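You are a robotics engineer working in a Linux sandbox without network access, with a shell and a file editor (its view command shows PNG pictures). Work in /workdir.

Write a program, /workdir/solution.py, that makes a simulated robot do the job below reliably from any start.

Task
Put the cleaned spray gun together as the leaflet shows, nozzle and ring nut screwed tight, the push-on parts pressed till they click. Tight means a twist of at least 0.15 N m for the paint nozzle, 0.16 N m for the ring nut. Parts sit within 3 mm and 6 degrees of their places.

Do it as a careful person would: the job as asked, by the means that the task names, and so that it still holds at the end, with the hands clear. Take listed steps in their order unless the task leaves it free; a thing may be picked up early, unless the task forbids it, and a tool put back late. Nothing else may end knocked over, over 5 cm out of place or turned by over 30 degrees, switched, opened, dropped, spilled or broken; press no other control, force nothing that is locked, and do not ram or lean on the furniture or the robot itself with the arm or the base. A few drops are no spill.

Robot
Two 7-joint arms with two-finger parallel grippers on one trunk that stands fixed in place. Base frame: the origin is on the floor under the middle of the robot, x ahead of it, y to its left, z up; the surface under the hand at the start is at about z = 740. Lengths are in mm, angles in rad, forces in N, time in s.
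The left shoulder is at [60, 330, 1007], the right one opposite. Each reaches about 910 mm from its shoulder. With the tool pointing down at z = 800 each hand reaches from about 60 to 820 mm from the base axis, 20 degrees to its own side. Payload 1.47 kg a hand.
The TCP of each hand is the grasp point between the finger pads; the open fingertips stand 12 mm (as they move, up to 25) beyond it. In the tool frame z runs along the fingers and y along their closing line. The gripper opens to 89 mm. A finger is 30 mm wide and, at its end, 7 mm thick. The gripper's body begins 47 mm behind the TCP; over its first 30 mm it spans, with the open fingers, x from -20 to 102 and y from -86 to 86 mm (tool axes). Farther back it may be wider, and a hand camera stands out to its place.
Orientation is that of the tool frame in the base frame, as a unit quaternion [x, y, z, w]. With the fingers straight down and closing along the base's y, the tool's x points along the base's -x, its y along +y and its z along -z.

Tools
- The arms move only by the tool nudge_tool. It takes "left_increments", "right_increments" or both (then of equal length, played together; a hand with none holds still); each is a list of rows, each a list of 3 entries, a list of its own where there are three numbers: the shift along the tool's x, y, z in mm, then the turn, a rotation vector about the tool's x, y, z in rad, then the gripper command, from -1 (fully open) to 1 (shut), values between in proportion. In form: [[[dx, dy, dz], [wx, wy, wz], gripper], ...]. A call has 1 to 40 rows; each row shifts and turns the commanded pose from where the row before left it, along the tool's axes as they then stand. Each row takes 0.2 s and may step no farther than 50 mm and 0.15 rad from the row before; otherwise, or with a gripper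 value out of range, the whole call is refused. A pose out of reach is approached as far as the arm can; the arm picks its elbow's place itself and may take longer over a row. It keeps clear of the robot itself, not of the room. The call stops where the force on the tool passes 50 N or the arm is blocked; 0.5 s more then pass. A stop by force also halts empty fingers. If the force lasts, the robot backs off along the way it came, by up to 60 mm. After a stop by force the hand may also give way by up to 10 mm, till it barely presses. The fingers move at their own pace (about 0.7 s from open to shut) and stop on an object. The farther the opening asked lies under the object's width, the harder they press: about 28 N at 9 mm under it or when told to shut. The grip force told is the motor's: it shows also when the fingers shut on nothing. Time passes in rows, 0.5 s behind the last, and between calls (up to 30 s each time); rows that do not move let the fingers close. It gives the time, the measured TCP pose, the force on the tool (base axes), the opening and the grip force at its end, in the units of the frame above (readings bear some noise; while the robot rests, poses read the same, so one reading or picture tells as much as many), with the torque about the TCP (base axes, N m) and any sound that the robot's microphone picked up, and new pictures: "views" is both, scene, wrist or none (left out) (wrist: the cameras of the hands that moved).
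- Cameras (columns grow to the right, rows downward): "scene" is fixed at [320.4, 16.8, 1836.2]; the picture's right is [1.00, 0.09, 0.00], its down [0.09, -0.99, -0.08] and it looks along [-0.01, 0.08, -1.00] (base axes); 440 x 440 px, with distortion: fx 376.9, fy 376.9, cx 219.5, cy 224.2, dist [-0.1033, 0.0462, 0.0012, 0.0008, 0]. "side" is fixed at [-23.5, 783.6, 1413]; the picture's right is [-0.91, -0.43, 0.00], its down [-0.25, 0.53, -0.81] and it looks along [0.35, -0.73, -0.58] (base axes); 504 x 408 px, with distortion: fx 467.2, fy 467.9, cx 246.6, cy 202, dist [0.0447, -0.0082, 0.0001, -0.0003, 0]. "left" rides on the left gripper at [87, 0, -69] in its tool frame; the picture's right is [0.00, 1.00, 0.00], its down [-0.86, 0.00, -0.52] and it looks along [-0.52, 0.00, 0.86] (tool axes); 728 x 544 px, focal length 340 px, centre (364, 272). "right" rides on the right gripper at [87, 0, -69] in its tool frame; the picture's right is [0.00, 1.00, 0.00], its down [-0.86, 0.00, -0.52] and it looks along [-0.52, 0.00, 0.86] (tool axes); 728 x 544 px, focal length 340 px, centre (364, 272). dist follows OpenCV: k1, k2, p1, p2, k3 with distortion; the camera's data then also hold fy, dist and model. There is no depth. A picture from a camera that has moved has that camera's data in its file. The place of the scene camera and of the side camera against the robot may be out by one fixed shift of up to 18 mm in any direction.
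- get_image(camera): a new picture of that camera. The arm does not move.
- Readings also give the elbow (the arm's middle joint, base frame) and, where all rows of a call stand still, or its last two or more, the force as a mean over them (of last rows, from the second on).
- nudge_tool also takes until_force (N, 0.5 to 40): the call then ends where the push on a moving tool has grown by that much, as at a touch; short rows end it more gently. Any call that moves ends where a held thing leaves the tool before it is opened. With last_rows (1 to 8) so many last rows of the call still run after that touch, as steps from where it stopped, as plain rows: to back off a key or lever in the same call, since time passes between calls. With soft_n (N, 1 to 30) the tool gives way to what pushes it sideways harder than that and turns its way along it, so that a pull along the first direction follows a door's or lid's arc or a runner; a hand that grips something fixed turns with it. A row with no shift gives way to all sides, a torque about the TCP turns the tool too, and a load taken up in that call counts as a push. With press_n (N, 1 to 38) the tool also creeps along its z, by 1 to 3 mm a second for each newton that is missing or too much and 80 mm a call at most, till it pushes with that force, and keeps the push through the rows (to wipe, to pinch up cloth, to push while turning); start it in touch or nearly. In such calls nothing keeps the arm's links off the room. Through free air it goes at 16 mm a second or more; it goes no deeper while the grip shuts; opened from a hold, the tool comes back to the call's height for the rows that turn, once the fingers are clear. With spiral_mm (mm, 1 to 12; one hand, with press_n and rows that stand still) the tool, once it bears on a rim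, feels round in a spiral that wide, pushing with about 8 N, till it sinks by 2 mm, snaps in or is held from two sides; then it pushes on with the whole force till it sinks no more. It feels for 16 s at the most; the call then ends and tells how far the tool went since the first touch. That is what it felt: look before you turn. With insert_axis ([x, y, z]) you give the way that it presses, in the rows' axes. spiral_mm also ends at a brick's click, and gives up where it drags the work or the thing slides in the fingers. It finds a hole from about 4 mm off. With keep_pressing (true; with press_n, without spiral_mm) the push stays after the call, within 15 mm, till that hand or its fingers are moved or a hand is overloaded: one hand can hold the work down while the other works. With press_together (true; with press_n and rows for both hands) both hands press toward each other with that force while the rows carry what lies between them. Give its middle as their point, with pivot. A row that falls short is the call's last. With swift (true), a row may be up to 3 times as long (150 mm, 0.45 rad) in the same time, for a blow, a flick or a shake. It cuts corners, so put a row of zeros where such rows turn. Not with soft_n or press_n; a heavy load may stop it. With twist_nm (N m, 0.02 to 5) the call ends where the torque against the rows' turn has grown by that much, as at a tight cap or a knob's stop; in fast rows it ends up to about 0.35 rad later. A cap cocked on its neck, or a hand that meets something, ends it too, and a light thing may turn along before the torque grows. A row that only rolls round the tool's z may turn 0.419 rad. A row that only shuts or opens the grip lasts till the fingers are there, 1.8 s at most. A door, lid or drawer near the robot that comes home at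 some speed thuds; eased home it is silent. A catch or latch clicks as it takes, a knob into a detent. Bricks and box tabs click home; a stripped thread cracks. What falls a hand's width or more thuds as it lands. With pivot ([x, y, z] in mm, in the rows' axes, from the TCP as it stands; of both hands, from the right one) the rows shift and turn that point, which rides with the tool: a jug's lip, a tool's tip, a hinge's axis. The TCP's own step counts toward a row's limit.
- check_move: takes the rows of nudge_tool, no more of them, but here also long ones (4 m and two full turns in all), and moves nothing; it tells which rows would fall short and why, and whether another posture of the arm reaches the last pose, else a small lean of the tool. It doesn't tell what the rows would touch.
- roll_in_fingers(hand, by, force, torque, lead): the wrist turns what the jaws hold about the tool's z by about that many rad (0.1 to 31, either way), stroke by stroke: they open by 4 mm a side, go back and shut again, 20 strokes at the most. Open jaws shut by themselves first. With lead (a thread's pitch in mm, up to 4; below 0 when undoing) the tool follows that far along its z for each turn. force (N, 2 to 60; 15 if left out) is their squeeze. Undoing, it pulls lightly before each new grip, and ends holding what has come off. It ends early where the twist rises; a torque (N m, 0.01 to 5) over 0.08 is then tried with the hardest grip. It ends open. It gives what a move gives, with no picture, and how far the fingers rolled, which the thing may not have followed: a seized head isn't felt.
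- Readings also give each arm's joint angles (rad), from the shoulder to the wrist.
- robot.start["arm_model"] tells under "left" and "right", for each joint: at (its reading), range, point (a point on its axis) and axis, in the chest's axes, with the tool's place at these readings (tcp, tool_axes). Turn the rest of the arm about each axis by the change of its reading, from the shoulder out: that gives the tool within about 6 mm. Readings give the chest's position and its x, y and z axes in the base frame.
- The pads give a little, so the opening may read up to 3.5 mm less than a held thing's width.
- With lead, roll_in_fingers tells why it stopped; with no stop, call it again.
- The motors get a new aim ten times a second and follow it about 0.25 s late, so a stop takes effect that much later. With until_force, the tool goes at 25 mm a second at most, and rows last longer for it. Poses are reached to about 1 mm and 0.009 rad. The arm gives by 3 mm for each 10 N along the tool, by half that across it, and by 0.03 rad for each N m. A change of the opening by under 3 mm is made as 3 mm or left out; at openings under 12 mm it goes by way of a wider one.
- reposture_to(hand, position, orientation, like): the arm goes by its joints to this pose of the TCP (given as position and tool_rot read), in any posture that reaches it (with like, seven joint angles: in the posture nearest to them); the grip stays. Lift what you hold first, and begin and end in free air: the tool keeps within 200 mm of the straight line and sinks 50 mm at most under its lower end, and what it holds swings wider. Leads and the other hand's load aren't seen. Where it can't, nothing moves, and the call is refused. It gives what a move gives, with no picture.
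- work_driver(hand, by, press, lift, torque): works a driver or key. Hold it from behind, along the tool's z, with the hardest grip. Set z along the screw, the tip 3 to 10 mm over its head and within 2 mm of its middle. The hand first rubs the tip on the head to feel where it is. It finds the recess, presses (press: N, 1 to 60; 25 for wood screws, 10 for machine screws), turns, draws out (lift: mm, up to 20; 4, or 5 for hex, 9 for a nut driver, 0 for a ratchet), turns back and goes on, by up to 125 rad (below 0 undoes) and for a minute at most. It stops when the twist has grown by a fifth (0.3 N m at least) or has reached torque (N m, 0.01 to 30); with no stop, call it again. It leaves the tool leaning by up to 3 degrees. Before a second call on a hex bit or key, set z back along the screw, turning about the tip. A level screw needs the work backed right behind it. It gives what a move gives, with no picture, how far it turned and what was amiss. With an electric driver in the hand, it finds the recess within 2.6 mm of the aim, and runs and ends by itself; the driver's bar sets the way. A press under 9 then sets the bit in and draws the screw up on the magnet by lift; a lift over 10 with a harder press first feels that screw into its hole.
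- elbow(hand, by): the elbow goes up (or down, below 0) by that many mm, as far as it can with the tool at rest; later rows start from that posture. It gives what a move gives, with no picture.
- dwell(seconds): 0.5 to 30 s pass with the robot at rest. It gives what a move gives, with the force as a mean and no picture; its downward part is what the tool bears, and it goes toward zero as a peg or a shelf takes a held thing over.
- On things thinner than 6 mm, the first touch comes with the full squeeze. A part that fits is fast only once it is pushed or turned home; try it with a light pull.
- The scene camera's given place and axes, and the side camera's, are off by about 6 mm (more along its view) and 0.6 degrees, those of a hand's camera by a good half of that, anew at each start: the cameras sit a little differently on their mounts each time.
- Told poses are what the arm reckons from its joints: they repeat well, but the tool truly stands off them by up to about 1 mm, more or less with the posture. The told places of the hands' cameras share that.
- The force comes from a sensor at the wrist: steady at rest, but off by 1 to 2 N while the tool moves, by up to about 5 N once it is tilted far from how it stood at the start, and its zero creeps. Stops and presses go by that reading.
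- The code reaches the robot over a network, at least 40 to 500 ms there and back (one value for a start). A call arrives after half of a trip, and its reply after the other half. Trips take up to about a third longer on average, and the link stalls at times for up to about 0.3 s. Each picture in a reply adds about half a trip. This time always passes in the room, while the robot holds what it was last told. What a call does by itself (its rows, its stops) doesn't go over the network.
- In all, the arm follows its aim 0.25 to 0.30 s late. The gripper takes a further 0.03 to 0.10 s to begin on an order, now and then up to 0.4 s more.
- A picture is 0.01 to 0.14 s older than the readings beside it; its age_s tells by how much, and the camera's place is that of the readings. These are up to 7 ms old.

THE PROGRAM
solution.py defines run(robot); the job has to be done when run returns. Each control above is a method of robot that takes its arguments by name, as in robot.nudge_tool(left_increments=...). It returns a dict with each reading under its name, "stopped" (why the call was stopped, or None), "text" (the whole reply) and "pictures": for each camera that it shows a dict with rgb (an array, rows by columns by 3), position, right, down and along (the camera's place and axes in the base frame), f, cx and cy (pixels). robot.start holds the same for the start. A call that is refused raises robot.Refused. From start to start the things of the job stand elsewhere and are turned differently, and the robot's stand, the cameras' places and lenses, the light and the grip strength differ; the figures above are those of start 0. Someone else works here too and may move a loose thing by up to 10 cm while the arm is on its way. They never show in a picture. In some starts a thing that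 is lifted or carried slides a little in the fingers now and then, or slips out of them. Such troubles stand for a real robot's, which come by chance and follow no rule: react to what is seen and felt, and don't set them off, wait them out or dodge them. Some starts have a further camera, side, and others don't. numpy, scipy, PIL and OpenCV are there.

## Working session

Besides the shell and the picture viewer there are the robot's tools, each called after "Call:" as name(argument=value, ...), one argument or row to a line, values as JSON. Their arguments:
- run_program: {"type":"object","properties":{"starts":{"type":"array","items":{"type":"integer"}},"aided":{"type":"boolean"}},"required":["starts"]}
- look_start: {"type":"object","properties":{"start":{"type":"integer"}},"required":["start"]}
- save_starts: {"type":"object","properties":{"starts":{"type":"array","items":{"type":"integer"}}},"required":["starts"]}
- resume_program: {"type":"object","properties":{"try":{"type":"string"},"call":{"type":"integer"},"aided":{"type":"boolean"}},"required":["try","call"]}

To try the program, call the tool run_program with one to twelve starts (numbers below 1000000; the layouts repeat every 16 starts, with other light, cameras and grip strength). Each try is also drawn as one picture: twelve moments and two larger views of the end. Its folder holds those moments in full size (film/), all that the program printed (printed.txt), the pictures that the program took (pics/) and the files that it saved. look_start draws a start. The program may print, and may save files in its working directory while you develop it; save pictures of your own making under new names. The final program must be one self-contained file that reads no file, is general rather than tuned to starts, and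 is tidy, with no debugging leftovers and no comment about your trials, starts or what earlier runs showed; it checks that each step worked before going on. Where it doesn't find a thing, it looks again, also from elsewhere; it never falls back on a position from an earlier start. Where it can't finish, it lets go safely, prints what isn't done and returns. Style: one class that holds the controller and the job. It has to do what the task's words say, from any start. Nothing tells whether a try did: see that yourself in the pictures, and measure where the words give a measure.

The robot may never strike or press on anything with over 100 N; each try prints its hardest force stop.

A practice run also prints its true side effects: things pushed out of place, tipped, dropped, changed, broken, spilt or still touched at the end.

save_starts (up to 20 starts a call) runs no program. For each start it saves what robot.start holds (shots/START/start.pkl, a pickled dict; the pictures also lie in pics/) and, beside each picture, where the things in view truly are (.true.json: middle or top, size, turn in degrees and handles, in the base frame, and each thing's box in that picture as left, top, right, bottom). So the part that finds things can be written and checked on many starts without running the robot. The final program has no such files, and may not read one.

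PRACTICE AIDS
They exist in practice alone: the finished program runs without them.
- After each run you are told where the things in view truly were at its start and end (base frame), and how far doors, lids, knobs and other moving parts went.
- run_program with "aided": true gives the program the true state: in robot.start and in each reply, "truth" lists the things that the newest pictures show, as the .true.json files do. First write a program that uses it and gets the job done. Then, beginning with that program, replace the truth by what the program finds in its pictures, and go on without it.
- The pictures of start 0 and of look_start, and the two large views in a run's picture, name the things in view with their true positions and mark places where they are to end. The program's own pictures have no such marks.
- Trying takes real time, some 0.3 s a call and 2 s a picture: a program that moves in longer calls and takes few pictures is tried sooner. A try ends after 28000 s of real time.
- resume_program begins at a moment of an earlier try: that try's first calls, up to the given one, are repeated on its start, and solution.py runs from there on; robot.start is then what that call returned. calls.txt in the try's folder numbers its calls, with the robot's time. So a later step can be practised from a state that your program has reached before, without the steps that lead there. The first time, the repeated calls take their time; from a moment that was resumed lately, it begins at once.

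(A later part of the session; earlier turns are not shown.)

```bash
cd /workdir && cat src/e_controller.py src/f_bench.py src/g_finding.py
```

```text
class Hold(NamedTuple):
    """A part in the fingers; poses are in the tool frame."""
    name: str
    pose: np.ndarray
    seen: np.ndarray    # as a picture alone gives it, less surely along the line of sight
    score: float        # how well that picture agreed


class Setback(Exception):
    """A step didn't work out."""


class Assembler:
    """Drives both arms and puts the spray gun together."""

    def __init__(self, robot):
        self.robot = robot
        self.reading = dict(robot.start)
        self.arm_model = robot.start["arm_model"]
        self.bias = {hand: np.zeros(3) for hand in HANDS}
        self.aim = {hand: self.tool(hand) for hand in HANDS}
        self.opening = {hand: OPEN for hand in HANDS}
        self.correction = {hand: np.eye(4) for hand in HANDS}
        self.offset = {hand: np.zeros(3) for hand in HANDS}
        self.grey = {hand: np.float32([128, 128, 128]) for hand in HANDS}
        self.parked = set()
        self.hand = "left"      # the hand at work
        self.hold = None
        self.clicked = False
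        self.gun = None
        self.leaflet = []
        self.loose = {}         # poses of the parts on the bench
        self.strayed = {}       # where the missing ones were last known
        self.misses = []        # the places at which parts have been missed of late
        self.fitted = {}        # poses of the parts on the gun
        self.done = []

    # ------------------------------------------------------------ readings

    def call(self, name, **arguments):
        reply = getattr(self.robot, name)(**arguments)
        self.reading.update(reply)
        self.clicked |= any(sound in str(reply.get("heard")) for sound in ("snap", "click"))
        return reply

    def tool(self, hand):
        turn = Rotation.from_quat(self.reading[hand + "_tool_rot"]).as_rotvec()
        return frame(self.reading[hand + "_position"] + self.bias[hand], turn)

    def width(self, hand):
        return self.reading[hand + "_grip_width"]

    def force(self, hand):
        return np.array(self.reading[hand + "_contact_force"])

    def look(self, hand):
        """A view from the hand's camera, whose pose also gives the best reading of the tool's."""
        picture = self.call("get_image", camera=hand)["pictures"][hand]
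        view = make_view(picture, self.offset[hand], self.correction[hand], self.width(hand))
        view["tints"] = tints(view, self.grey[hand])
        self.aim[hand] = view["tool"]
        self.bias[hand] = view["tool"][:3, 3] - self.reading[hand + "_position"]
        return view

    # ------------------------------------------------------------ motion

    def bearing(self, hand, tool):
        """The direction from the shoulder to the wrist."""
        x, y, _ = apply(tool, (0, 0, -247)) - self.arm_model[hand]["point"][0]
        return np.arctan2(y, x)

    def grip_command(self, hand):
        return float(np.clip(1 - 2 * self.opening[hand] / OPEN, -1, 1))

    def path(self, hand, waypoints, step, turn_step):
        """Poses through the waypoints, turning the way round that keeps the wrist off its stop."""
        wrist = np.sign(self.arm_model[hand]["axis"][6][2]) * self.reading[hand + "_joint angles"][6]
        poses = [self.aim[hand]]
        for goal in waypoints:
            start = poses[-1]
            (lean0, azimuth0), (lean1, azimuth1) = lean_and_azimuth(start), lean_and_azimuth(goal)
            swept = wrap(self.bearing(hand, goal) - self.bearing(hand, start))
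            turn = wrap(azimuth1 - azimuth0)
            if abs(turn) > 0.3:
                turn = wrap(wrist + turn - swept) - wrist + swept
            wrist += turn - swept
            shift = goal[:3, 3] - start[:3, 3]
            count = int(np.ceil(max(norm(shift) / step, (abs(turn) + norm(lean1 - lean0)) / turn_step, 0.5)))
            poses += [frame(start[:3, 3] + t * shift, lean0 + t * (lean1 - lean0))
                      @ pointing_down((0, 0, 0), azimuth0 + t * turn) for t in np.arange(1, count + 1) / count]
            if count > 2 and goal is not waypoints[-1]:
                poses.append(goal)
        return poses

    def rows(self, hand, poses):
        changes = [inv(a) @ b for a, b in zip(poses, poses[1:])]
        return [[change[:3, 3].tolist(), turn_of(change).tolist(), self.grip_command(hand)] for change in changes]

    def reachable(self, hand, waypoints):
        rows = self.rows(hand, self.path(hand, waypoints, 150.0, 0.5))
        try:
            return "every row is in reach" in self.robot.check_move(**{hand + "_increments": rows})["text"]
        except self.robot.Refused:
            return False

    def move(self, hand, waypoints, step=45.0, **options):
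        """Go through the waypoints; tells whether the hand got to the last."""
        self.parked.discard(hand)
        for _ in range(3):
            rows = self.rows(hand, self.path(hand, waypoints, step, 0.14))
            for first in range(0, len(rows), 40):
                reply = self.call("nudge_tool", **{hand + "_increments": rows[first:first + 40]}, **options)
                if reply["stopped"]:
                    break
            if self.hold or "left the tool" not in str(reply["stopped"]):
                break
            self.aim[hand] = self.tool(hand)
        goal, tool = waypoints[-1], self.tool(hand)
        miss = inv(goal) @ tool
        arrived = not reply["stopped"] and norm(miss[:3, 3]) < 6 and norm(turn_of(miss)) < 0.04
        self.aim[hand] = goal if arrived else tool
        return arrived

    def shift(self, hand, by):
        """One step of the commanded pose, which the hand needn't follow; tells whether it ran to its end."""
        poses = self.aim[hand], shifted(self.aim[hand], by)
        stopped = self.call("nudge_tool", **{hand + "_increments": self.rows(hand, poses)})["stopped"]
        self.aim[hand] = self.tool(hand) if stopped else poses[1]
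        return not stopped or not self.hold and "left the tool" in stopped

    def grip(self, hand, width):
        self.opening[hand] = width
        self.call("nudge_tool", **{hand + "_increments": self.rows(hand, [np.eye(4)] * 2)})
        return self.width(hand)

    def reposture(self, hand, position, lean=0.0):
        """Go by the joints to a pose high over the table, with the elbow up and the wrist mid-range."""
        goal = pointing_down(position, 0.0, lean)
        sense = np.sign(self.arm_model[hand]["axis"][0][2])
        like = [sense * self.bearing(hand, goal), -0.7, 0.0, 2.4, 0.0, 1.2, 0.0]
        self.call("reposture_to", hand=hand, position=list(map(float, position)), like=like,
                  orientation=Rotation.from_matrix(goal[:3, :3]).as_quat().tolist())
        self.aim[hand] = self.tool(hand)
        self.parked.discard(hand)

    def park(self, hand):
        if hand not in self.parked:
            self.move(hand, [raised(self.aim[hand], 1070)])
            self.reposture(hand, (380, 420 if hand == "left" else -400, 1090))
            self.parked.add(hand)

    # ------------------------------------------------------------ the gun

    def find_gun(self, view):
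        guesses = [frame(spot, yaw * UP) @ frame((0, y, 0)) for spot in teal_spots(view)
                   for yaw in radians([0, -15, 15, -30, 30]) for y in (-50, 0, 50)]
        return stand_on_table(GUN + GUN_REST, guesses, view)

    def find_leaflet(self, view):
        """Find the leaflet that stands behind the gun, to keep clear of it."""
        guesses = [self.gun @ frame((x, y, 0), yaw * UP) for x in (120, 180, 240) for y in range(-150, 101, 50)
                   for yaw in radians(np.arange(-24, 25, 4))]
        pose, score = stand_on_table(LEAFLET, guesses, view)
        self.leaflet = placed(LEAFLET_ROOM, pose) if score > 0.3 else []

    def calibrate(self, hand):
        """Look at the gun from round about, to learn where it stands and how the camera sits on its mount."""
        sightings = []
        ahead = self.bearing(hand, pointing_down(self.gun[:3, 3], 0))
        goals = [pointing_down(self.gun[:3, 3] + (0, y, 215), 0, LOOKING) for y in (-110, 110)]
        goals += [pointing_down(self.gun[:3, 3] + 195 * UP, ahead + azimuth, lean) @ frame((40 * lean, 0, 0)) for
                  azimuth, lean in radians([(0, 0), (60, 25), (120, 0), (120, 25), (-60, 25), (-120, 0), (-120, 25)])]
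        for goal in goals:
            self.move(hand, [goal])
            view = self.look(hand)
            pose = slide(GUN, self.gun, view, 24, cover=placed(GUN_REST, self.gun))[0]
            pose = fit(GUN, pose, [view], (10, 10, 10, 0.03, 0.03, 0.03), placed(GUN_REST, pose),
                       (6, 4, 3, 2, 1.5, 1.5))
            if support(GUN, pose, [view], placed(GUN_REST, pose))[0] > 0.35:
                sightings.append((view["told"], inv(view["pose"]) @ pose))
        if len(sightings) < 4:
            raise Setback("the gun isn't seen clearly")
        self.correction[hand], gun = hand_eye(sightings, self.gun)
        return gun

    # ------------------------------------------------------------ finding the parts

    def cover(self, without=None):
        """What may hide a part."""
        shape = placed(GUN + GUN_REST[1:] + HOLDERS, self.gun)
        for name, pose in {**self.loose, **self.fitted}.items():
            if name != without:
                shape += placed(PARTS[name].shape, pose)
        return shape

    def in_holder(self, name, pose):
        if name not in IN_HOLDER:
            return False
        home = self.gun @ IN_HOLDER[name]
        return norm(middle_of(name, home) - middle_of(name, pose)) < 8 and abs(pose[:3, 2] @ home[:3, 2]) > 0.97

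    def over_its_seat(self, name, pose):
        x, y, height = apply(inv(self.gun @ PARTS[name].seat), middle_of(name, pose))
        return np.hypot(x, y) < 15 and height > -5

    def resting_poses(self, name, pose):
        """Yield poses near one in which a part may rest, each with the tilt that it leaves open."""
        middle, axis = middle_of(name, pose), pose[:3, 2]

        def set_along(direction):
            return frame(middle, swing(axis, direction * np.sign(axis @ direction))) @ shifted(pose, -middle)

        if self.in_holder(name, pose):
            home = self.gun @ IN_HOLDER[name]
            level = shifted(set_along(home[:3, 2]), (middle_of(name, home) - middle) * UP)
            yield level, 0.03 if name == GASKET else 0.005
            return
        for way, tilt in [(set_along(UP), 0.001)] * int(abs(axis[2]) > 0.8) + [(pose, 0.1)]:
            gap = distances(packed(self.floor()), apply(way, skin(name)), 10).min()
            if abs(gap) < 7:
                yield shifted(way, -gap * UP), tilt

    def locate(self, name, pose, views):
        """The pose of a part that lies about as given, and the views' support for it, less if it couldn't rest so."""
        shape, cover, floor = PARTS[name].shape, self.cover(name), packed(self.floor())
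        if name == "air cap":
            pose = max(spun(pose, 10)[:18], key=lambda turned_pose: support(shape[1:], turned_pose, views)[0])
        pose = fit(shape, pose, views, (4, 4, 1, 0.1, 0.1, 0.15), cover, (4, 3, 2))
        found = []
        for resting, tilt in self.resting_poses(name, pose):
            resting = fit(shape, resting, views, (4, 4, 0.1, tilt, tilt, 0.1), cover, (3, 2, 1.5))
            doubt = 0 if tilt < 0.1 else 0.03 * (abs(resting[2, 2]) > 0.8) + 0.12 * (not rests(name, resting, floor))
            found.append((resting, support(shape, resting, views, cover)[0] - doubt))
        if not found:
            pose = fit(shape, pose, views, (4, 4, 4, 0.15, 0.15, 0.15), cover)
            found.append((pose, support(shape, pose, views, cover)[0] - 0.1))
        return max(found, key=lambda item: item[1])

    def spots(self, names, views):
        """For each part, the places on the bench at which the views agree best on its colour."""
        grid = np.stack(np.meshgrid(np.arange(-228, 350, 3.0), np.arange(-398, 560, 3.0), 16), -1)[:, :, 0]
        points = apply(self.gun, grid.reshape(-1, 3))
        cover = hull(self.cover(), 2) + placed(SCREWS + NEIGHBOURS, self.gun) + self.leaflet
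        votes, voters = np.zeros((len(names), len(points))), np.full(len(points), 0.3)
        for view in views:
            weights = 1 - norm(points[:, :2] - view["pose"][:2, 3], axis=1) / 330
            near = np.flatnonzero(weights > 0)
            pixels = project(view, points[near])[0]
            seen = in_sight(view, onto_level(view, pixels, self.gun[2, 3] + 2), cover, 20)
            near, pixels = near[seen], pixels[seen]
            voters[near] += weights[near]
            votes[:, near] += weights[near] * [tinted(view, name, pixels) for name in names]
        found = {}
        for name, shares in zip(names, votes / voters):
            size = radius_of(name) + max(radius_of(name), length_of(name) / 2)
            shares = cv2.GaussianBlur(shares.reshape(grid.shape[:2]) ** 2, (0, 0), size / 9)
            least = max(0.004, shares.max() * (0.02 if TINTS[name] is GREY else 0.1))
            peaks = np.flatnonzero((shares == cv2.dilate(shares, np.ones((11, 11)))) & (shares > least))
            found[name] = points[peaks[np.argsort(-shares.ravel()[peaks])[:8]]]
        return found

    def guesses(self, name, spot):
        """The poses in which a part may lie about a spot."""
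        floor, poses = packed(self.floor()), []
        for attitude in attitudes(name):
            pose = shifted(attitude, spot - apply(attitude, skin(name))[:, 2].min() * UP)
            for _ in range(3):
                pose = shifted(pose, -distances(floor, apply(pose, skin(name)), 30).min() * UP)
            poses.append(pose)
        return poses

    def recognise(self, name, guesses, views):
        """How well the nearest views show a part near one of the guesses, in outline and colour, and its pose."""
        shape, middle = PARTS[name].shape, middle_of(name, guesses[0])
        cover = [solid for solid in self.cover(name) if distances(packed([solid]), middle[None], 110)[0] < 110]
        around = middle + surface([block((-12, -12, 12), (12, 12, 13))], 12)
        views = sorted(views, key=lambda view: norm(view["pose"][:2, 3] - middle[:2])
                       + 300 * (1 - in_sight(view, around, cover, 30).mean()))[:3]
        swept = [sweep(shape[:1], guess, views, 10 + length_of(name) / 8, cover) for guess in guesses]
        others = packed(self.obstacles(name)[len(hull(GUN[:4])):])
        found = [(0.0, guesses[0])]
        for guess, _ in sorted(swept, key=lambda item: -item[1])[:3] + swept[:1]:
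            pose, score = self.locate(name, guess, views)
            pose = right_way_round(name, pose, views)
            if distances(others, apply(pose, skin(name)), 1).min() > -3:
                found.append((score + overlap(name, pose, views, cover) / 2 + 0.04 * (pose[2, 2] > 0.8), pose))
        return max(found, key=lambda item: item[0])

    def overlook(self, hand, point):
        """A view of the bench from high over a point, or as near to that as the arm and the leaflet allow."""
        x, y, _ = self.gun[:3, 3]
        eye = np.clip(point[0], 322, x + 190), np.clip(point[1], y - 330, y + 400), TABLE_HEIGHT + 320
        tool = pointing_down((0, 0, 0), 0, np.interp(eye[0], (322, 400), (0, LOOKING)))
        self.travel(hand, shifted(tool, eye - (tool @ MOUNT)[:3, 3]))
        if self.opening[hand] < OPEN:
            self.grip(hand, OPEN)
        view = self.look(hand)
        table = apply(self.gun, list(product(range(-220, 150, 12), range(-390, 440, 12), [0])))
        table = table[in_sight(view, table, placed(GUN + GUN_REST + MATS, self.gun))]
        self.grey[hand] = np.median(sample(view["rgb"], project(view, table)[0]), axis=0)
        view["tints"] = tints(view, self.grey[hand])
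        return view

    def miss(self, name, pose):
        """Note that a part isn't where it was thought to be."""
        self.loose.pop(name, None)
        self.strayed[name] = pose
        self.misses.append((name, middle_of(name, pose)))

    def times_missed(self, name, pose):
        return sum(other == name and norm(place - middle_of(name, pose)) < 12 for other, place in self.misses)

    def watch(self, view, point):
        """See that the loose parts round a point are still in their places."""
        moved = []
        for name, pose in self.loose.items():
            near = norm(middle_of(name, pose) - point) < 200
            if near and not self.times_missed(name, pose):
                cover = self.cover(name)
                if in_sight(view, apply(pose, skin(name)), cover, 30).mean() > 0.6:
                    score = slide(PARTS[name].shape, pose, view, 4, cover=cover)[1]
                    print('   watch', name, '%.2f' % score)
                    moved += [name] * int(score < 0.26)
        for name in moved:
            self.miss(name, self.loose[name])
        if moved:
            self.search()
            raise Setback("something has been moved")

    def identify(self, views):
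        """Find missing parts in some views; parts of one colour share out the places so that they suit best."""
        def candidate(name, guesses):
            score, pose = self.recognise(name, guesses, views)
            print('   candidate', name, '%.2f' % score, middle_of(name, pose) - self.gun[:3, 3], pose[:3, 2])
            return score - 0.08 * self.times_missed(name, pose), name, pose

        def merit(choice):
            places = [middle_of(name, pose) for _, name, pose in choice if pose is not None]
            return sum(score for score, _, _ in choice) - sum(norm(a - b) < 20 for a, b in combinations(places, 2))

        def accept(choice):
            for _, name, pose in sorted(choice, key=lambda item: item[0]):
                if pose is not None:
                    self.loose[name] = pose
                    self.strayed.pop(name, None)

        unmoved = [candidate(name, [pose]) for name, pose in self.strayed.items() if pose is not None]
        unmoved += [candidate(name, [self.gun @ pose]) for name, pose in IN_HOLDER.items() if name in self.strayed]
        accept([item for item in unmoved if item[0] > 0.8])
        for grey in (False, True):
            names = [name for name in self.strayed if (TINTS[name] is GREY) == grey]
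            spots = self.spots(names, views) if names else {}
            for tint in dict.fromkeys(TINTS[name] for name in names):
                options = [[(0.45, name, None)] + [item for item in unmoved if item[1] == name]
                           + [candidate(name, self.guesses(name, spot)) for spot in spots[name]]
                           for name in names if TINTS[name] == tint]
                accept(max(product(*options), key=merit))

    def lookouts(self):
        """Yield lists of points to look down from: round the last known places, then over the whole bench."""
        if all(pose is not None for pose in self.strayed.values()):
            yield [middle_of(name, pose) + offset for name, pose in self.strayed.items()
                   for offset in ((80, 0, 0), (-50, 80, 0), (-50, -80, 0))]
        yield apply(self.gun, list(product((120, -110), (400, 250, 100, -80, -250), [0])))
        yield apply(self.gun, list(product((190, 10, -170), (330, 170, 10, -160, -330), [0])))

    def search(self):
        """Look for the missing parts, ever more widely."""
        for points in self.lookouts():
            if not self.strayed:
                return
            order = sorted(points, key=lambda point: point[1], reverse=self.hand == "left")
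            self.identify([self.overlook("left" if point[1] > 120 else "right" if point[1] < -120 else self.hand, point)
                           for point in order])
```

```bash
cd /workdir && cat src/h_planning.py src/j_job.py src/z_run.py
```

```text
    # ------------------------------------------------------------ planning

    def floor(self):
        return placed(TABLE + MATS + HOLDERS + GUN_REST[:1], self.gun)

    def obstacles(self, without=None):
        shape = placed(hull(GUN[:4]) + GUN_REST[1:] + NEIGHBOURS, self.gun) + self.leaflet
        for name, pose in {**self.loose, **self.fitted}.items():
            if name != without:
                shape += placed(hull(PARTS[name].shape), pose)
        return shape

    def awkwardness(self, hand, tool):
        """A cost for a leaning tool, a wrist near its stop and a reach across to the other side."""
        lean = lean_of(tool)
        twist = np.degrees(abs(wrap(lean_and_azimuth(tool)[1] - self.bearing(hand, tool))))
        across = tool[1, 3] * (-1 if hand == "left" else 1)
        return lean / 12 + (lean / 35) ** 2 + twist / 300 + (max(twist - 110, 0) / 25) ** 2 + max(across + 50, 0) / 150

    def seatings(self, hand, name, held):
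        """Yield (cost, tool pose) for letting go of a held part on the gun, cheapest first."""
        part = PARTS[name]
        seat = self.gun @ part.seat @ frame((0, 0, part.short))
        poses = [seat, seat @ frame(turn=(0, 0, np.pi))] if name == "air cap" else spun(seat)
        tools = [pose @ inv(held) for pose in poses]
        solids = packed(self.obstacles(name) + self.floor())

        def cost(tool):
            way = [shifted(tool, back * seat[:3, 2]) for back in (5, part.lead + 15)] + [backed(tool, RETREAT)]
            return crowding(clearance(solids, way, part.width + 8)), tool

        return cheapest([(self.awkwardness(hand, tool), tool) for tool in tools if lean_of(tool) < 100], cost)

    def free_spot(self, name):
        """A level place on the bench with room all round."""
        spots = apply(self.gun, [(x, y, 0) for x in range(-160, 121, 20) for y in range(-180, 401, 20)])
        circle = np.array([(np.cos(a), np.sin(a), 0) for a in np.arange(0, 6.2, 0.52)]) * (length_of(name) / 2 + 25)
        around = (spots[:, None] + circle + 40 * UP).reshape(-1, 3)
        heights = 40 - distances(packed(self.floor()), around, 45).reshape(len(spots), -1)
        room = distances(packed(self.obstacles(name) + placed(HOLDERS, self.gun)), spots + 20 * UP, 90)
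        best = (room - 50 * np.ptp(heights, axis=1) - 0.03 * norm(spots - self.gun[:3, 3], axis=1)).argmax()
        return spots[best] + heights[best].max() * UP

    def layings(self, hand, name, held, spot):
        """Yield (cost, tool pose) for setting a held part down at a spot, as near to its seat's bearing as may be."""
        part = PARTS[name]
        radius, length = radius_of(name), length_of(name)
        poses = [frame(spot + radius * UP, (0, 0, yaw)) @ frame(turn=(np.pi / 2, 0, 0)) @ frame(-length / 2 * UP)
                 for yaw in radians(np.arange(0, 360, 45))] if name not in (SEAL, GASKET) else []
        poses += [frame(spot)] if length < 3 * radius else []
        options = []
        for pose in poses:
            turn = angle_between(pose[:3, 2], (self.gun @ part.seat)[:3, 2])
            tools = [turned_pose @ inv(held) for turned_pose in spun(pose)]
            options += [(self.awkwardness(hand, tool) + 2 * turn, tool) for tool in tools if tool[2, 2] < -0.45]
        solids, floor = packed(self.obstacles(name)), packed(self.floor())

        def cost(tool):
            if clearance(floor, [shifted(tool, UP)], part.width + 6) < 0:
                return np.inf, None
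            return crowding(clearance(solids, [tool, backed(tool, RETREAT)], part.width + 10)), tool

        return cheapest(options, cost)

    def grasps(self, name, direct):
        """Yield (cost, (hand, grasp, hold, goal)) for a loose part, best first; goal: on the gun if direct."""
        part, pose = PARTS[name], self.loose[name]
        shape = self.obstacles(name)
        solids, floor, everything = packed(shape), packed(self.floor()), packed(shape + self.floor())
        middle, spot = middle_of(name, pose)[None], None if direct else self.free_spot(name)

        @lru_cache(None)
        def onward(hand, slant, index):
            held = holds(name, slant)[0][index]
            goals = self.seatings(hand, name, held) if direct else self.layings(hand, name, held, spot)
            return next(goals, (np.inf, None))

        def cost(option):
            hand, slant, turned_pose = option
            index = firmest_hold(name, turned_pose, slant, everything, direct)
            if index is None:
                return np.inf, None
            held, firmness = holds(name, slant)[0][index], holds(name, slant)[1][index]
            tool = turned_pose @ inv(held)
            hover = backed(tool, HOVER)
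            way = [backed(tool, by) for by in (0, 20, 40)] + [shifted(hover, up * UP) for up in (0, 40, 80, 140)]
            way += [shifted(tool, up * UP) for up in (25, 60, 100)]
            extra = crowding(clearance(solids, way, part.width + 10))
            if extra == np.inf or clearance(floor, [backed(tool, 4)], part.width + 10) < 1:
                return np.inf, None
            extra += 8 * (1 - firmness) + 3 * hidden(shape, middle, (hover @ MOUNT)[:3, 3])[0]
            return extra + onward(hand, slant, index)[0], (hand, tool, held, onward(hand, slant, index)[1])

        options = []
        for way_up in [pose, reversed_pose(name, pose)] if name in REVERSIBLE else [pose]:
            for slant in [0] if name == GASKET else range(-90, 91, 15) if direct else range(-180, 180, 15):
                for turned_pose in spun(way_up):
                    tool = turned_pose @ inv(holds(name, slant)[0][0])
                    if lean_of(tool) < 50:
                        options += [(self.awkwardness(hand, tool), (hand, slant, turned_pose)) for hand in HANDS]
        return cheapest(options, cost)

    def plan_pick(self, name):
        """The hand, its pose and its hold for taking a part, and whether that hold can put it on the gun."""
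        for direct, limit in ((True, 40),) if name == SEAL else ((True, 16), (False, 30), (True, 40)):
            for cost, (hand, tool, held, goal) in islice(self.grasps(name, direct), 25):
                if cost > limit:
                    break
                self.take_over(hand)
                hover = backed(tool, HOVER)
                if self.reachable(hand, [raised(hover, HIGH), hover, tool, raised(tool, HIGH), raised(goal, HIGH), goal]):
                    return hand, tool, held, direct
        raise Setback("there is no way to take it")

    def from_above(self, hands, name, point, width, azimuths=radians(np.arange(0, 360, 15))):
        """The cost, hand and pose of the handiest upright tool whose fingers end at a point."""
        solids, floor = packed(self.obstacles(name)), packed(self.floor())
        options = []
        for azimuth in azimuths:
            tool = pointing_down(point + fingertip(width) * UP, azimuth)
            cost = min(crowding(clearance(solids, [shifted(tool, 3 * UP)], width)), 99)
            cost += 99 * (clearance(floor, [shifted(tool, UP)], width) < 0)
            options += [(cost + self.awkwardness(hand, tool), hand, tool) for hand in hands]
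        return min(options, key=lambda option: option[0])

    def route(self, hand, goal):
        """Waypoints to a goal, by the lowest height at which the hand and its load clear everything."""
        start, hold = self.aim[hand], self.hold
        solids = packed(self.obstacles() + self.floor())
        load = apply(hold.pose, surface(PARTS[hold.name].shape, 6)) if hold else np.zeros((1, 3))

        def room(tool):
            return clearance(solids, [tool], self.width(hand), distances(solids, apply(tool, load), 15).min())

        needed = min(room(start), room(goal)) - 1
        for height in TABLE_HEIGHT + np.arange(135, 340, 25):
            waypoints = [raised(start, height), raised(goal, height), goal]
            if all(room(tool) >= needed for tool in self.path(hand, waypoints, 25, 0.2)):
                break
        return waypoints

    def take_over(self, hand):
        """Give the work to a hand, and get the other out of its way."""
        self.park(HANDS[hand == "left"])
        self.hand = hand

    def go(self, hand, waypoints):
        """Move through free air."""
        if not self.move(hand, waypoints, 40):
            raise Setback("the hand didn't get there")

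    def travel(self, hand, goal):
        self.take_over(hand)
        self.go(hand, self.route(hand, goal))

    # ------------------------------------------------------------ the job

    def set_up(self):
        """Find the gun, learn how both cameras sit, and look the bench over."""
        self.take_over("left")
        self.grip("left", OPEN)
        for position in ((420, 100), (420, -50), (420, 300), (520, 100)):
            self.reposture("left", (*position, 1060), LOOKING)
            view = self.look("left")
            self.gun, score = self.find_gun(view)
            if score > 0.3:
                break
        else:
            raise Setback("the gun isn't in sight")
        for hand in HANDS:
            self.take_over(hand)
            self.go(hand, [pointing_down(self.gun[:3, 3] + 320 * UP, 0)])
            gun = self.calibrate(hand)
            if hand == "left":
                self.gun = gun
                self.find_leaflet(dict(view, pose=view["told"] @ self.correction[hand]))
            else:
                self.offset[hand] = self.gun[:3, 3] - gun[:3, 3]
        self.strayed = dict.fromkeys(PARTS)
        self.search()

    def find(self, name):
        """Make sure of a part's whereabouts; one that was last seen over its seat may have dropped onto it."""
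        last = self.strayed.get(name)
        if last is not None and self.over_its_seat(name, last):
            self.travel(self.hand, backed(self.over_seat(self.hand, name, length_of(name), OPEN), RETREAT + 10))
            self.grip(self.hand, OPEN)
            with suppress(Setback):
                self.check_seat(self.hand, name, leeway_of(name))
        self.search()
        if name in self.strayed:
            raise Setback("it isn't to be found")

    def regroup(self, name):
        """After a setback: see whether the hand still has the part, and lift it clear."""
        hand = self.hand
        try:
            view = self.look(hand)
            if self.hold:
                self.check_grip() if name == SEAL else self.held_in(view)
        except Setback:
            self.grip(hand, max(self.width(hand), PARTS[name].width) + 9)
        if not self.hold and self.aim[hand][2, 3] < HIGH:
            self.move(hand, [backed(self.aim[hand], 30)], 15)

    def mount(self, name):
        """Get one part onto the gun and fast, each time taking the step that its state asks for."""
        self.misses.clear()
        setback = "it takes too many steps"
        for _ in range(STEPS):
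            try:
                if name in self.fitted:
                    return self.make_fast(self.hand, name)
                if self.hold:
                    self.put_on(self.hand)
                elif name in self.strayed:
                    self.find(name)
                elif name == SEAL:
                    self.pick_seal()
                else:
                    self.pick(name)
            except Setback as error:
                setback = error
                print('SETBACK', name, error)
                self.regroup(name)
        raise Setback(f"{name}: {setback}")

    def stand_clear(self):
        """Set down what is still held and take both hands away."""
        if self.hold:
            try:
                self.lay_down(self.hand)
            except Setback:
                self.regroup(self.hold.name if self.hold else next(iter(PARTS)))
        for hand in (self.hand, HANDS[self.hand == "left"]):
            self.park(hand)

    def assemble(self):
        try:
            self.set_up()
            for name in PARTS:
                self.mount(name)
                self.done.append(name)
            print("The spray gun is put together.")
        except (Setback, self.robot.Refused) as error:
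            print(f"Stopped ({error}). Not done: {', '.join(name for name in PARTS if name not in self.done)}.")
        self.stand_clear()


def run(robot):
    Assembler(robot).assemble()
```

```bash
cd /workdir && cat src/i_handling.py
```

```text
    # ------------------------------------------------------------ taking and holding

    def approach(self, hand, name, tool, width):
        """Come up to a grasp, looking at the part on the way; gives the grasp as the part really lies."""
        pose = planned = self.loose[name]
        views = [self.overlook(hand, middle_of(name, pose))]
        self.watch(views[0], pose[:3, 3])
        self.grip(hand, width)
        for back in (HOVER, 25):
            self.go(hand, self.route(hand, backed(tool, back)) if back == HOVER else [backed(tool, back)])
            views.append(self.look(hand))
            self.watch(views[-1], pose[:3, 3])
            self.loose[name] = self.locate(name, pose, views)[0]
            tool, pose = onto(pose, self.loose[name]) @ tool, self.loose[name]
            if norm(pose[:3, 3] - planned[:3, 3]) > 5 or angle_between(pose[:3, 2], planned[:3, 2]) > 0.15:
                raise Setback("it doesn't lie as planned")
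        return tool

    def pick(self, name):
        """Take a loose part, and lay it down another way if it can't be put on as it lies."""
        part = PARTS[name]
        hand, tool, held, direct = self.plan_pick(name)
        self.loose[name] = tool @ held
        lift = 40 * UP
        if self.over_its_seat(name, self.loose[name]):
            seat = self.gun @ part.seat
            lift = max(part.lead + 6 - (inv(seat) @ self.loose[name])[2, 3], 3) * seat[:3, 2]
            self.take_over(hand)
            self.grip(hand, part.width + 10)
            self.go(hand, self.route(hand, backed(tool, HOVER)) + [backed(tool, 20)])
        else:
            tool = self.approach(hand, name, tool, part.width + 10)
        if not self.move(hand, [tool], 4, until_force=3):
            self.miss(name, self.loose[name])
            raise Setback("the fingers met something")
        self.close_on(hand, name)
        if not self.move(hand, [shifted(self.aim[hand], lift)], 3 if name == SEAL else 20):
            raise Setback("it can't be lifted")
        self.held_in(self.look(hand))
        if not direct:
            self.lay_down(hand)

    def close_on(self, hand, name):
        """Grip a part and see how it sits, while the floor still vouches for its height."""
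        part = PARTS[name]
        expected = inv(self.tool(hand)) @ self.loose[name]
        for width in (part.width - 4.5,) if name == SEAL else (part.width - 3, 0):
            self.grip(hand, width)
        view = self.look(hand)
        middle, axis = apply(expected, np.mean(part.zone) * UP) * (1, 0, 1), expected[:3, 2]
        expected = frame(middle, swing(axis, axis * ((0, 1, 0) if name == GASKET else (1, name == SEAL, 1)))) @ frame(
            turn=turn_of(expected)) @ frame(-np.mean(part.zone) * UP)
        cover = self.cover(name)
        pose = fit(part.shape, view["tool"] @ expected, [view], (1, 0.5, 0.05, 0.005, 0.005, 0.02), cover,
                   axes=view["tool"][:3, :3])
        pose = inv(view["tool"]) @ pose
        self.hold = Hold(name, pose, *self.in_fingers(name, pose, view, cover))
        del self.loose[name]
        self.check_grip()

    def check_grip(self):
        """Give the held part up if it has left the fingers."""
        if self.width(self.hand) < 2.5 or self.reading[self.hand + "_grasp_force"] < 2:
            hold, self.hold = self.hold, None
            self.miss(hold.name, self.tool(self.hand) @ hold.pose)
            raise Setback("it isn't in the fingers")

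    def in_fingers(self, name, guess, view, cover=()):
        """A held part's pose in the tool frame as one view gives it, and the view's support for that."""
        shape, axes = PARTS[name].shape, view["tool"][:3, :3]
        leeway = 2, 0.5, 2, 0.1 if name == SEAL else 0.01, 0.15, 0.1 if name == "air cap" else 0.02
        starts = view["tool"] @ guess, slide(shape, view["tool"] @ guess, view, 10, axes[:, 0], cover)[0]
        fits = [fit(shape, start, [view], leeway, cover, (5, 4, 3, 2, 1.5, 1.5), axes, starts[0]) for start in starts]
        return max(((inv(view["tool"]) @ pose, support(shape, pose, [view], cover)[0]) for pose in fits),
                   key=lambda item: item[1])

    def held_in(self, view):
        """Where the held part is; follows it if the view shows that it has slid in the fingers."""
        self.check_grip()
        hold = self.hold
        name, part, cover = hold.name, PARTS[hold.name], self.cover(hold.name)
        stayed = support(part.shape, view["tool"] @ hold.seen, [view], cover)[0]
        seen, score = self.in_fingers(name, hold.seen, view, cover)
        if score < min(0.3, 0.7 * hold.score):
            grip = apply(hold.seen, np.mean(part.zone) * UP)
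            guesses = [frame(grip + (x, 0, z), (0, turn, 0)) @ frame(-grip) @ hold.seen
                       for x in (-8, 0, 8) for z in (-8, 0, 8) for turn in radians(np.arange(-75, 76, 15))]
            slid = [slide(part.shape, view["tool"] @ guess, view, 14, view["tool"][:3, 0], cover) for guess in guesses]
            fits = [self.in_fingers(name, inv(view["tool"]) @ pose, view, cover)
                    for pose, _ in sorted(slid, key=lambda item: -item[1])[:4]]
            seen, score = max(fits + [(seen, score + 0.1)], key=lambda item: item[1])
        print('   track stayed %.2f score %.2f' % (stayed, score))
        if score > stayed + 0.06:
            self.hold = Hold(name, seen @ inv(hold.seen) @ hold.pose, seen, hold.score)
        return view["tool"] @ self.hold.pose

    def let_go(self, hand):
        """Open the fingers and draw back."""
        name, pose = self.hold.name, self.tool(hand) @ self.hold.pose
        self.grip(hand, max(PARTS[name].width, self.width(hand)) + (7 if name == GASKET else 9))
        self.hold, self.strayed[name] = None, pose
        self.move(hand, [backed(self.aim[hand], RETREAT)], 15)

    def lay_down(self, hand):
        """Set the held part down on a free spot."""
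        name = self.hold.name
        spot = self.free_spot(name)
        ways = (tool for _, tool in islice(self.layings(hand, name, self.hold.pose, spot), 12)
                if self.reachable(hand, self.route(hand, tool)))
        tool = next(ways, frame(spot + 30 * UP) @ frame(turn=turn_of(self.aim[hand])))
        self.travel(hand, shifted(tool, 25 * UP))
        pose = self.held_in(self.look(hand))
        gap = min(apply(pose, skin(name))[:, 2].min() - spot[2], 60)
        self.move(hand, [shifted(self.aim[hand], -(gap + 15) * UP)], 1.5, until_force=3)
        self.let_go(hand)

    # ------------------------------------------------------------ putting on

    def seat_in(self, view, name, load):
        """The seat of a part as a view shows the gun; the stem's is wherever the spring has come to stand."""
        shape, cover = list(GUN), placed(GUN_REST, self.gun) + load
        for other, pose in self.fitted.items():
            if other == "suction tube":
                shape += placed(PARTS[other].shape, PARTS[other].seat)
            else:
                cover += placed(PARTS[other].shape, pose)
        gun = fit(shape, self.gun, [view], (1, 1, 0.2, 0.002, 0.002, 0.002), cover, (4, 3, 2, 1.5))
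        seat = gun @ PARTS[name].seat
        if name == "valve stem":
            top = apply(self.fitted["valve spring"], length_of("valve spring") * UP)
            seat = shifted(seat, (top - self.gun[:3, 3]) * (1, 1, 0))
        return seat

    def bring(self, hand):
        """Carry the held part to its seat's axis."""
        name, part = self.hold.name, PARTS[self.hold.name]
        axis = (self.gun @ part.seat)[:3, 2]
        for _, tool in islice(self.seatings(hand, name, self.hold.pose), 12):
            goal = shifted(tool, (part.lead + 16 - part.short) * axis)
            if self.reachable(hand, self.route(hand, goal) + [tool]):
                return self.travel(hand, goal)
        self.lay_down(hand)
        raise Setback("it can't be put on as it is held")

    def line_up(self, hand):
        """Set the held part square to its seat and just clear of the gun; gives the seat."""
        name, part, planned = self.hold.name, PARTS[self.hold.name], self.hold.pose
        for _ in range(5):
            view = self.look(hand)
            pose = self.held_in(view)
            if angle_between(planned[:3, 2], self.hold.pose[:3, 2]) > 0.2 and name != SEAL:
                raise Setback("it has turned in the fingers")
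            seat = self.seat_in(view, name, placed(part.shape, pose))
            goal = seat @ frame((0, 0, part.lead + 4))
            correction = onto(pose, goal)
            if name == "air cap":
                yaw = wrap(turn_of(inv(goal) @ correction @ pose)[2], np.pi)
                correction = goal @ frame(turn=-yaw * UP) @ inv(goal) @ correction
            self.go(hand, [correction @ self.aim[hand]])
            if norm(goal[:3, 3] - pose[:3, 3]) < 1.0:
                break
        return seat

    def height(self, hand, seat):
        """How far the held part is over its seat."""
        return (inv(seat) @ self.tool(hand) @ self.hold.pose)[2, 3]

    def insert(self, hand, seat):
        """Lead the held part in till it bears, feeling for the way where it lands on a rim."""
        name, part, axis = self.hold.name, PARTS[self.hold.name], seat[:3, 2]
        self.move(hand, [shifted(self.aim[hand], (part.short - 2 - self.height(hand, seat)) * axis)], 1.0, until_force=2.5)
        self.held_in(self.look(hand))
        if self.height(hand, seat) > part.guided and name != GASKET:
            self.call("nudge_tool", **{hand + "_increments": self.rows(hand, [np.eye(4)] * 3)}, press_n=10,
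                      spiral_mm=3, insert_axis=(-axis @ self.aim[hand][:3, :3]).tolist())
            self.held_in(self.look(hand))
        print('   inserted to %.1f of' % self.height(hand, seat), part.guided, self.force(hand))
        if self.height(hand, seat) > part.guided:
            self.move(hand, [shifted(self.aim[hand], (part.lead + 12 - self.height(hand, seat)) * axis)], 5)
            raise Setback("it doesn't go on")

    def push(self, hand, way, force):
        """Push along a direction, step by step, till a click or the force is reached, and ease off."""
        start, at, unloaded = self.aim[hand], self.tool(hand)[:3, 3], self.force(hand)
        gone = 0.0
        for _ in range(25):
            if self.clicked or (unloaded - self.force(hand)) @ way > force or gone > 9 or not self.shift(hand, 1.3 * way):
                break
            gone = (self.tool(hand)[:3, 3] - at) @ way
        print('   pushed %.1f' % gone, self.force(hand), self.clicked)
        self.move(hand, [shifted(start, (gone - 0.5) * way)], 5)

    def put_on(self, hand):
        """Put the held part on the gun and see that it sits there."""
        name = self.hold.name
        self.clicked = False
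        if name != SEAL:
            self.bring(hand)
        seat = self.line_up(hand)
        self.insert(hand, seat)
        if name in ("suction tube", "tube strainer"):
            self.push(hand, -seat[:3, 2], 26)
        self.let_go(hand)
        self.check_seat(hand, name, leeway_of(name))

    def on_seat(self, name, views):
        """The pose on or askew over its seat in which the views show a part best, their support, and the seat."""
        part, cover, coloured = PARTS[name], self.cover(name), TINTS[name] is not GREY
        seat = self.seat_in(views[0], name, placed(part.shape, self.gun @ part.seat))
        play = 1.5 if name in SLACK else 0.4
        poses = [fit(part.shape, seat @ frame(height * UP), views, (play, play, 3, 0.04, 0.04, 0.1), cover,
                     axes=seat[:3, :3]) for height in np.arange(0, part.guided + 6, 3.0)]
        for pose in askew(name, seat, views) if coloured and len(views) > 1 else []:
            for _ in range(2):
                pose = fit(part.shape, pose, views, (1.5, 1.5, 2, 0.1, 0.1, 0.1), cover)
            poses.append(pose)
        scores = [support(part.shape, pose, views, cover)[0] - 0.003 * (inv(seat) @ pose)[2, 3]
                  - 0.7 * coloured * max(0.6 - colour_share(name, pose, views, cover), 0) for pose in poses]
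        return poses[np.argmax(scores)], max(scores), seat

    def check_seat(self, hand, name, leeway):
        """See that a part is on its seat, or no more than the leeway over it; in doubt, look from two more sides."""
        views = [self.look(hand)]
        while True:
            pose, score, seat = self.on_seat(name, views)
            miss = inv(seat) @ pose
            height, tilt = middle_of(name, miss)[2] - length_of(name) / 2, np.degrees(angle_between(miss[:3, 2], UP))
            print('  seat', name, 'score %.2f height %.1f tilt %.1f' % (score, height, tilt), miss[:2, 3], 'yaw', np.degrees(turn_of(miss)[2]).round(1))
            sits = -2.5 < height < leeway and norm(middle_of(name, miss)[:2]) < 2.5 and tilt < (16 if name == SEAL and leeway > 3 else 8 if name in SLACK else 5)
            if len(views) > 1 or sits and score > 0.42:
                break
            views += self.views_round(hand, middle_of(name, seat))
        self.fitted.pop(name, None)
        self.strayed.pop(name, None)
        if score > 0.3 and sits:
            self.fitted[name] = pose
            return
        (self.loose if score > 0.36 else self.strayed)[name] = pose
        raise Setback("it doesn't sit in its place")

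    def views_round(self, hand, point):
        """Two slanting views of a point on the gun, from either side."""
        views = []
        for azimuth in self.bearing(hand, pointing_down(point, 0)) + radians([-65, 65]):
            tool = pointing_down(point, azimuth) @ frame((0, 0, -70))
            self.travel(hand, raised(tool, self.gun[2, 3] + 215))
            self.grip(hand, OPEN)
            views.append(self.look(hand))
        return views

    # ------------------------------------------------------------ the seal
    # A grip squashes it flat unless something stands in its hole, and then it keeps its shape.

    def pick_seal(self):
        """Take the seal on from where it is: from its peg to the bench, from there to the stem, then to its seat."""
        pose = self.loose[SEAL]
        if self.over_its_seat(SEAL, pose):
            return self.pick(SEAL)
        middle = middle_of(SEAL, pose)
        floor = middle - distances(packed(self.floor()), middle[None], 30)[0] * UP
        cost, hand, tool = self.from_above(HANDS, SEAL, floor, 41)
        if cost < 50 and abs(pose[2, 2]) > 0.98 and middle[2] - floor[2] > 1 and not self.in_holder(SEAL, pose):
            self.thread_seal(hand, tool)
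        else:
            self.free_seal(pose)

    def free_seal(self, pose):
        """Move the seal to a level place near by, in a grip too light to squash it."""
        middle, axis = middle_of(SEAL, pose), pose[:3, 2] * np.sign(pose[2, 2])
        slope = axis if axis[2] < 0.98 else self.gun[:3, 0]
        _, hand, tool = self.from_above(HANDS, SEAL, middle - 3.5 * UP, 39, np.arctan2(slope[1], slope[0]) + (0, np.pi))
        self.approach(hand, SEAL, tool, 39)
        tool = shifted(tool, middle_of(SEAL, self.loose[SEAL]) - middle)
        solids, floor = packed(self.obstacles(SEAL) + placed(HOLDERS + SCREWS, self.gun)), packed(self.floor())
        circle = np.array([(np.cos(a), np.sin(a), 0) for a in radians(np.arange(0, 360, 20))])
        options = []
        for step in np.vstack([42 * circle, 65 * circle]):
            heights = 40 - distances(floor, (middle + step) * (1, 1, 0) + 22 * circle + (self.gun[2, 3] + 40) * UP, 45)
            goal = shifted(tool, step + (self.gun[2, 3] + heights.max() + 5 - middle[2]) * UP)
            room = clearance(solids, [goal, shifted(tool, step / 2 + 12 * UP)], 41)
            options.append((min(crowding(room), 50) + 5 * np.ptp(heights) + norm(step) / 15, len(options), goal))
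        goal = min(options)[2]
        self.move(hand, [tool], 4, until_force=3)
        asked = 31.0
        for _ in range(8):
            self.grip(hand, asked)
            force = self.reading[hand + "_grasp_force"]
            if 0.25 < force < 1.5:
                break
            asked += 0.25 if force > 1 else -0.3
            self.grip(hand, 37)
        lifted = shifted(self.aim[hand], 6 * UP)
        if self.move(hand, [lifted], 2):
            self.move(hand, [raised(goal, lifted[2, 3]), goal], 12)
        self.strayed[SEAL] = shifted(self.loose.pop(SEAL), self.tool(hand)[:3, 3] - tool[:3, 3])
        self.grip(hand, 39)
        self.move(hand, [backed(self.aim[hand], RETREAT)], 15)

    def thread_seal(self, hand, tool):
        """Take the seal off the bench in a firm grip, and let it go round the tip of the stem."""
        middle = middle_of(SEAL, self.loose[SEAL])
        self.approach(hand, SEAL, tool, 41)
        tool = shifted(tool, middle_of(SEAL, self.loose[SEAL]) - middle)
        self.move(hand, [shifted(tool, 4 * UP)], 4, until_force=3)
        self.move(hand, [shifted(self.aim[hand], -7 * UP)], 0.6, until_force=2)
        self.look(hand)
        print('   touched', self.aim[hand][2, 3] - tool[2, 3], self.force(hand))
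        self.move(hand, [shifted(self.aim[hand], (fingertip(SQUASHED) - fingertip(41) + 0.2) * UP)])
        self.grip(hand, SQUASHED - 2.5)
        held = frame((0, 0, fingertip(SQUASHED)), (np.pi, 0, 0))
        self.hold = Hold(SEAL, held, held, 0.0)
        del self.loose[SEAL]
        self.move(hand, [shifted(self.aim[hand], 10 * UP)], 2)
        self.check_grip()
        tip = apply(self.fitted["valve stem"], length_of("valve stem") * UP)
        tool = self.from_above([hand], SEAL, tip - 2.5 * UP, SQUASHED)[2]
        self.travel(hand, shifted(tool, 15 * UP))
        self.check_grip()
        self.move(hand, [tool], 3)
        self.let_go(hand)

    # ------------------------------------------------------------ making fast

    def over_seat(self, hand, name, height, width):
        """A tool pose whose fingers end at a height on the part's axis; beside a level axis they hang down."""
        seat = self.gun @ PARTS[name].seat
        point, axis = apply(seat, height * UP), seat[:3, 2]
        if axis[2] < 0.5:
            return pointing_down(point + 15 * axis + (fingertip(width) - 7) * UP, np.arctan2(axis[1], axis[0]))
        return self.from_above([hand], name, point, width)[2]

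    def press(self, hand, name, force):
        """Press a part home with the fingers."""
        axis, width = (self.gun @ PARTS[name].seat)[:3, 2], PUSH_ON[name]
        tool = self.over_seat(hand, name, length_of(name) + PARTS[name].guided + 3, width)
        self.grip(hand, width)
        self.travel(hand, tool)
        self.look(hand)
        self.move(hand, [tool, shifted(tool, -(PARTS[name].guided + 5) * axis)], 1.0, until_force=2.5)
        self.push(hand, -axis, force)
        self.move(hand, [shifted(self.aim[hand], 6 * axis)], 5)
        self.move(hand, [backed(self.aim[hand], RETREAT)], 15)
        self.grip(hand, max(width, PARTS[name].width + 9))

    def screw(self, hand, name):
        """Turn a threaded part down till it is tight."""
        part, pitch = PARTS[name], PITCH[name]
        height = (inv(self.gun @ part.seat) @ self.fitted[name])[2, 3]
        tool = self.over_seat(hand, name, height + max(part.ledge[0], 1.5), part.width + 14)
        tool = shifted(tool, (fingertip(part.width) - fingertip(part.width + 14)) * UP)
        self.grip(hand, part.width + 14)
        self.travel(hand, backed(tool, RETREAT))
        seat = self.seat_in(self.look(hand), name, [])
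        self.go(hand, [shifted(tool, seat[:3, 3] - (self.gun @ part.seat)[:3, 3])])
        tight = False
        for _ in range(3):
            reply = self.call("roll_in_fingers", hand=hand, by=14, force=15, torque=TIGHT, lead=pitch)
            tight = "rose to the torque" in str(reply["stopped"])
            if reply["stopped"]:
                break
        self.look(hand)
        self.opening[hand] = part.width + 14
        self.move(hand, [backed(self.aim[hand], RETREAT)], 15)
        if not tight:
            raise Setback("it doesn't get tight")

    def make_fast(self, hand, name):
        """Click or screw a part home, as its kind asks."""
        if name == SEAL:
            self.press(hand, name, 6)
        elif name in PUSH_ON:
            for _ in range(2):
                if not self.clicked:
                    self.press(hand, name, 32)
        elif name in PITCH:
            self.screw(hand, name)
        else:
            return
        self.check_seat(hand, name, 1.0 if name in PUSH_ON and name != SEAL and not self.clicked else 2.0)
```

```bash
cd /workdir && cat devbase.py tmp/full.py tmp/r.py f build.py
```

```text
import os,pickle,sys,time,traceback
np.set_printoptions(suppress=True,precision=2,linewidth=200)
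class Dev(Assembler):
    n=0; calls=0; verbose=True
    def __init__(s,robot):
        s.out=sys.stdout; sys.stdout=open('log.txt','w',buffering=1); os.makedirs('my',exist_ok=True); s.t0=time.time()
        robot.start.setdefault('arm_model',None)
        super().__init__(robot)
    def look(s,hand,tag=''):
        v=super().look(hand); p=s.reading['pictures'][hand]; s.truth=s.reading.get('truth'); s.n+=1
        q=dict(p); q['rgb']=None
        tag=tag or '_'+sys._getframe(1).f_code.co_name+'_'+getattr(s,'now','')
        name=f'my/{s.n:03d}{tag}'
        cv2.imwrite(name+'.png',np.asarray(p['rgb'])[:,:,::-1])
        pickle.dump(dict(pic=q,truth=s.truth,hand=hand,width=s.width(hand),offset=s.offset[hand],correction=s.correction[hand],gun=s.gun,tool=s.tool(hand),loose=dict(s.loose),fitted=dict(s.fitted),held=tuple(s.hold) if s.hold else None,leaflet=s.leaflet,grey=s.grey[hand]),open(name+'.pkl','wb'))
        if s.verbose: print('look',hand,name)
        v['n']=s.n
        return v
    def call(s,name,**k):
        r=super().call(name,**k); s.calls+=1
        if name not in('get_image',):
            import re
            extra=[l for l in r['text'].split('\n') if not re.match(r'(time|left|right|chest|stops so far)[ _:]',l) and l.strip()]
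            if extra: print('   >>',name,' | '.join(extra)[:400])
        return r
    def reachable(s,h,w):
        s.calls+=1; ok=super().reachable(h,w)
        if not ok: print('unreachable',h,[(p[:3,3].round().tolist(),np.degrees(lean_and_azimuth(p)[1]).round()) for p in w[-3:]])
        return ok
    def checkpoint(s,name):
        s.call('dwell',seconds=0.5)
        pickle.dump({k:v for k,v in s.__dict__.items() if k not in('robot','out','reading')},open(f'my/ck_{name}.ck','wb'));print('CHECKPOINT',name,s.calls,s.reading['time'])
    def restore(s,f):
        s.__dict__.update(pickle.load(open(f,'rb')));s.t0=time.time()
    def true(s,name,show=True):
        t=[t for t in s.truth or [] if t['name']==name]
        if t and show: print('TRUTH',name,np.array(t[0]['centre'])-s.gun[:3,3],'foot/top',np.array(t[0]['foot_top_z'])-740,'tilt',t[0]['tilt'],'yaw',t[0]['yaw'])
        return t[0] if t else None
    def move(s,h,w,*a,**k):
        ok=super().move(h,w,*a,**k)
        if s.verbose or not ok: print('move',h,ok,w[-1][:3,3],s.tool(h)[:3,3]-w[-1][:3,3],s.force(h),k or '',s.reading['stopped'] or '',s.reading[h+'_joint angles'] if not ok else '')
        return ok
    def grip(s,h,w):
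        r=super().grip(h,w)
        if s.verbose: print('grip',h,round(w,1),r,s.reading[h+'_grasp_force'],s.force(h))
        return r
class Full(Dev):
    def cmp(s,name,pose,tag):
        t=s.true(name,False)
        if t: print('  CMP',tag,name,'err',middle_of(name,pose)-t['centre'],'tilt est %.1f true %.1f'%(np.degrees(angle_between(pose[:3,2],UP)),t['tilt']))
    def mount(s,name):
        s.now=name.split()[1]; print('=====',name,'t=%.0f real=%.0f'%(s.reading['time'],time.time()-s.t0)); s.checkpoint(s.now)
        super().mount(name)
    def plan_pick(s,name):
        t=time.time(); r=super().plan_pick(name); h,tool,held,direct=r
        print('  plan',name,h,'direct',direct,'lean %.0f az %.0f'%(lean_of(tool),np.degrees(lean_and_azimuth(tool)[1])),'held',held[:3,3],held[:3,2],'%.1fs'%(time.time()-t)); return r
    def close_on(s,h,name):
        s.cmp(name,s.loose[name],'located'); super().close_on(h,name); s.cmp(name,s.tool(h)@s.hold.pose,'gripped w=%.1f s0=%.2f'%(s.width(h),s.hold.score))
    def held_in(s,v):
        old=s.hold; p=super().held_in(v)
        if s.hold is not old: print('  SLID',(s.hold.pose-old.pose)[:3,3],'%.1f deg'%np.degrees(angle_between(s.hold.pose[:3,2],old.pose[:3,2])))
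        s.cmp(s.hold.name,p,'held w=%.1f s0=%.2f'%(s.width(s.hand),s.hold.score)); return p
    def on_seat(s,name,v):
        t=s.true(name,False)
        if t: print('  TRUE seat miss',np.array(t['centre'])-middle_of(name,s.gun@PARTS[name].seat),'tilt',t['tilt'],'yaw',t['yaw'])
        return super().on_seat(name,v)
    def search(s):
        if s.strayed: print('  SEARCH',list(s.strayed))
        super().search()
    def set_up(s):
        super().set_up(); print('gun',s.gun[:3,3],turn_of(s.gun)*1000,'offset',s.offset['right'],'leaflet',bool(s.leaflet))
def run(robot):
    j=Full(robot)
    try:
        if RESUME:
            j.restore(RESUME[0]); j.reading=dict(robot.start); j.done=list(j.fitted)
            if 'grey' not in pickle.load(open(RESUME[0],'rb')): j.grey={'left':np.float32([160,162,160]),'right':np.float32([155,150,137])}
            for name in PARTS:
                if name not in j.done and name.split()[1] not in RESUME[1:]: j.mount(name); j.done.append(name)
                elif name not in j.done: break
            j.stand_clear()
        else: j.assemble()
    except Exception: traceback.print_exc(file=sys.stdout)
    print('END t=%.0f real=%.0f'%(j.reading['time'],time.time()-j.t0))
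    sys.stdout=j.out
    L=[l.strip()[:90] for l in open('log.txt') if l.startswith(('SETBACK','Stopped','The spray','END','Traceback'))]
    print(' | '.join(dict.fromkeys(L)).replace('SETBACK ','')[-500:])
RESUME=None
exec(open('/workdir/tmp/full.py').read())
RESUME=['/workdir/runs/027_start3/my/ck_seal.ck']
#!/bin/bash
./lg $1 ${2:-150} | grep -v -e '^move .* True' -e '^look' -e '^grip' -e watch -e 'STOP[0-9]*$' -e "until_force': [0-9.]*} STOP" -e CHECKP
import glob,sys
src=''.join(open(f).read() for f in sorted(glob.glob('/workdir/src/[a-y]_*.py')))
if len(sys.argv)>1: src+='\n\n'+open('/workdir/devbase.py').read()+open(sys.argv[1]).read()
else: src+=open('/workdir/src/z_run.py').read()
open('/workdir/solution.py','w').write(src); compile(src,'s','exec'); print(src.count('\n'),'lines')
```

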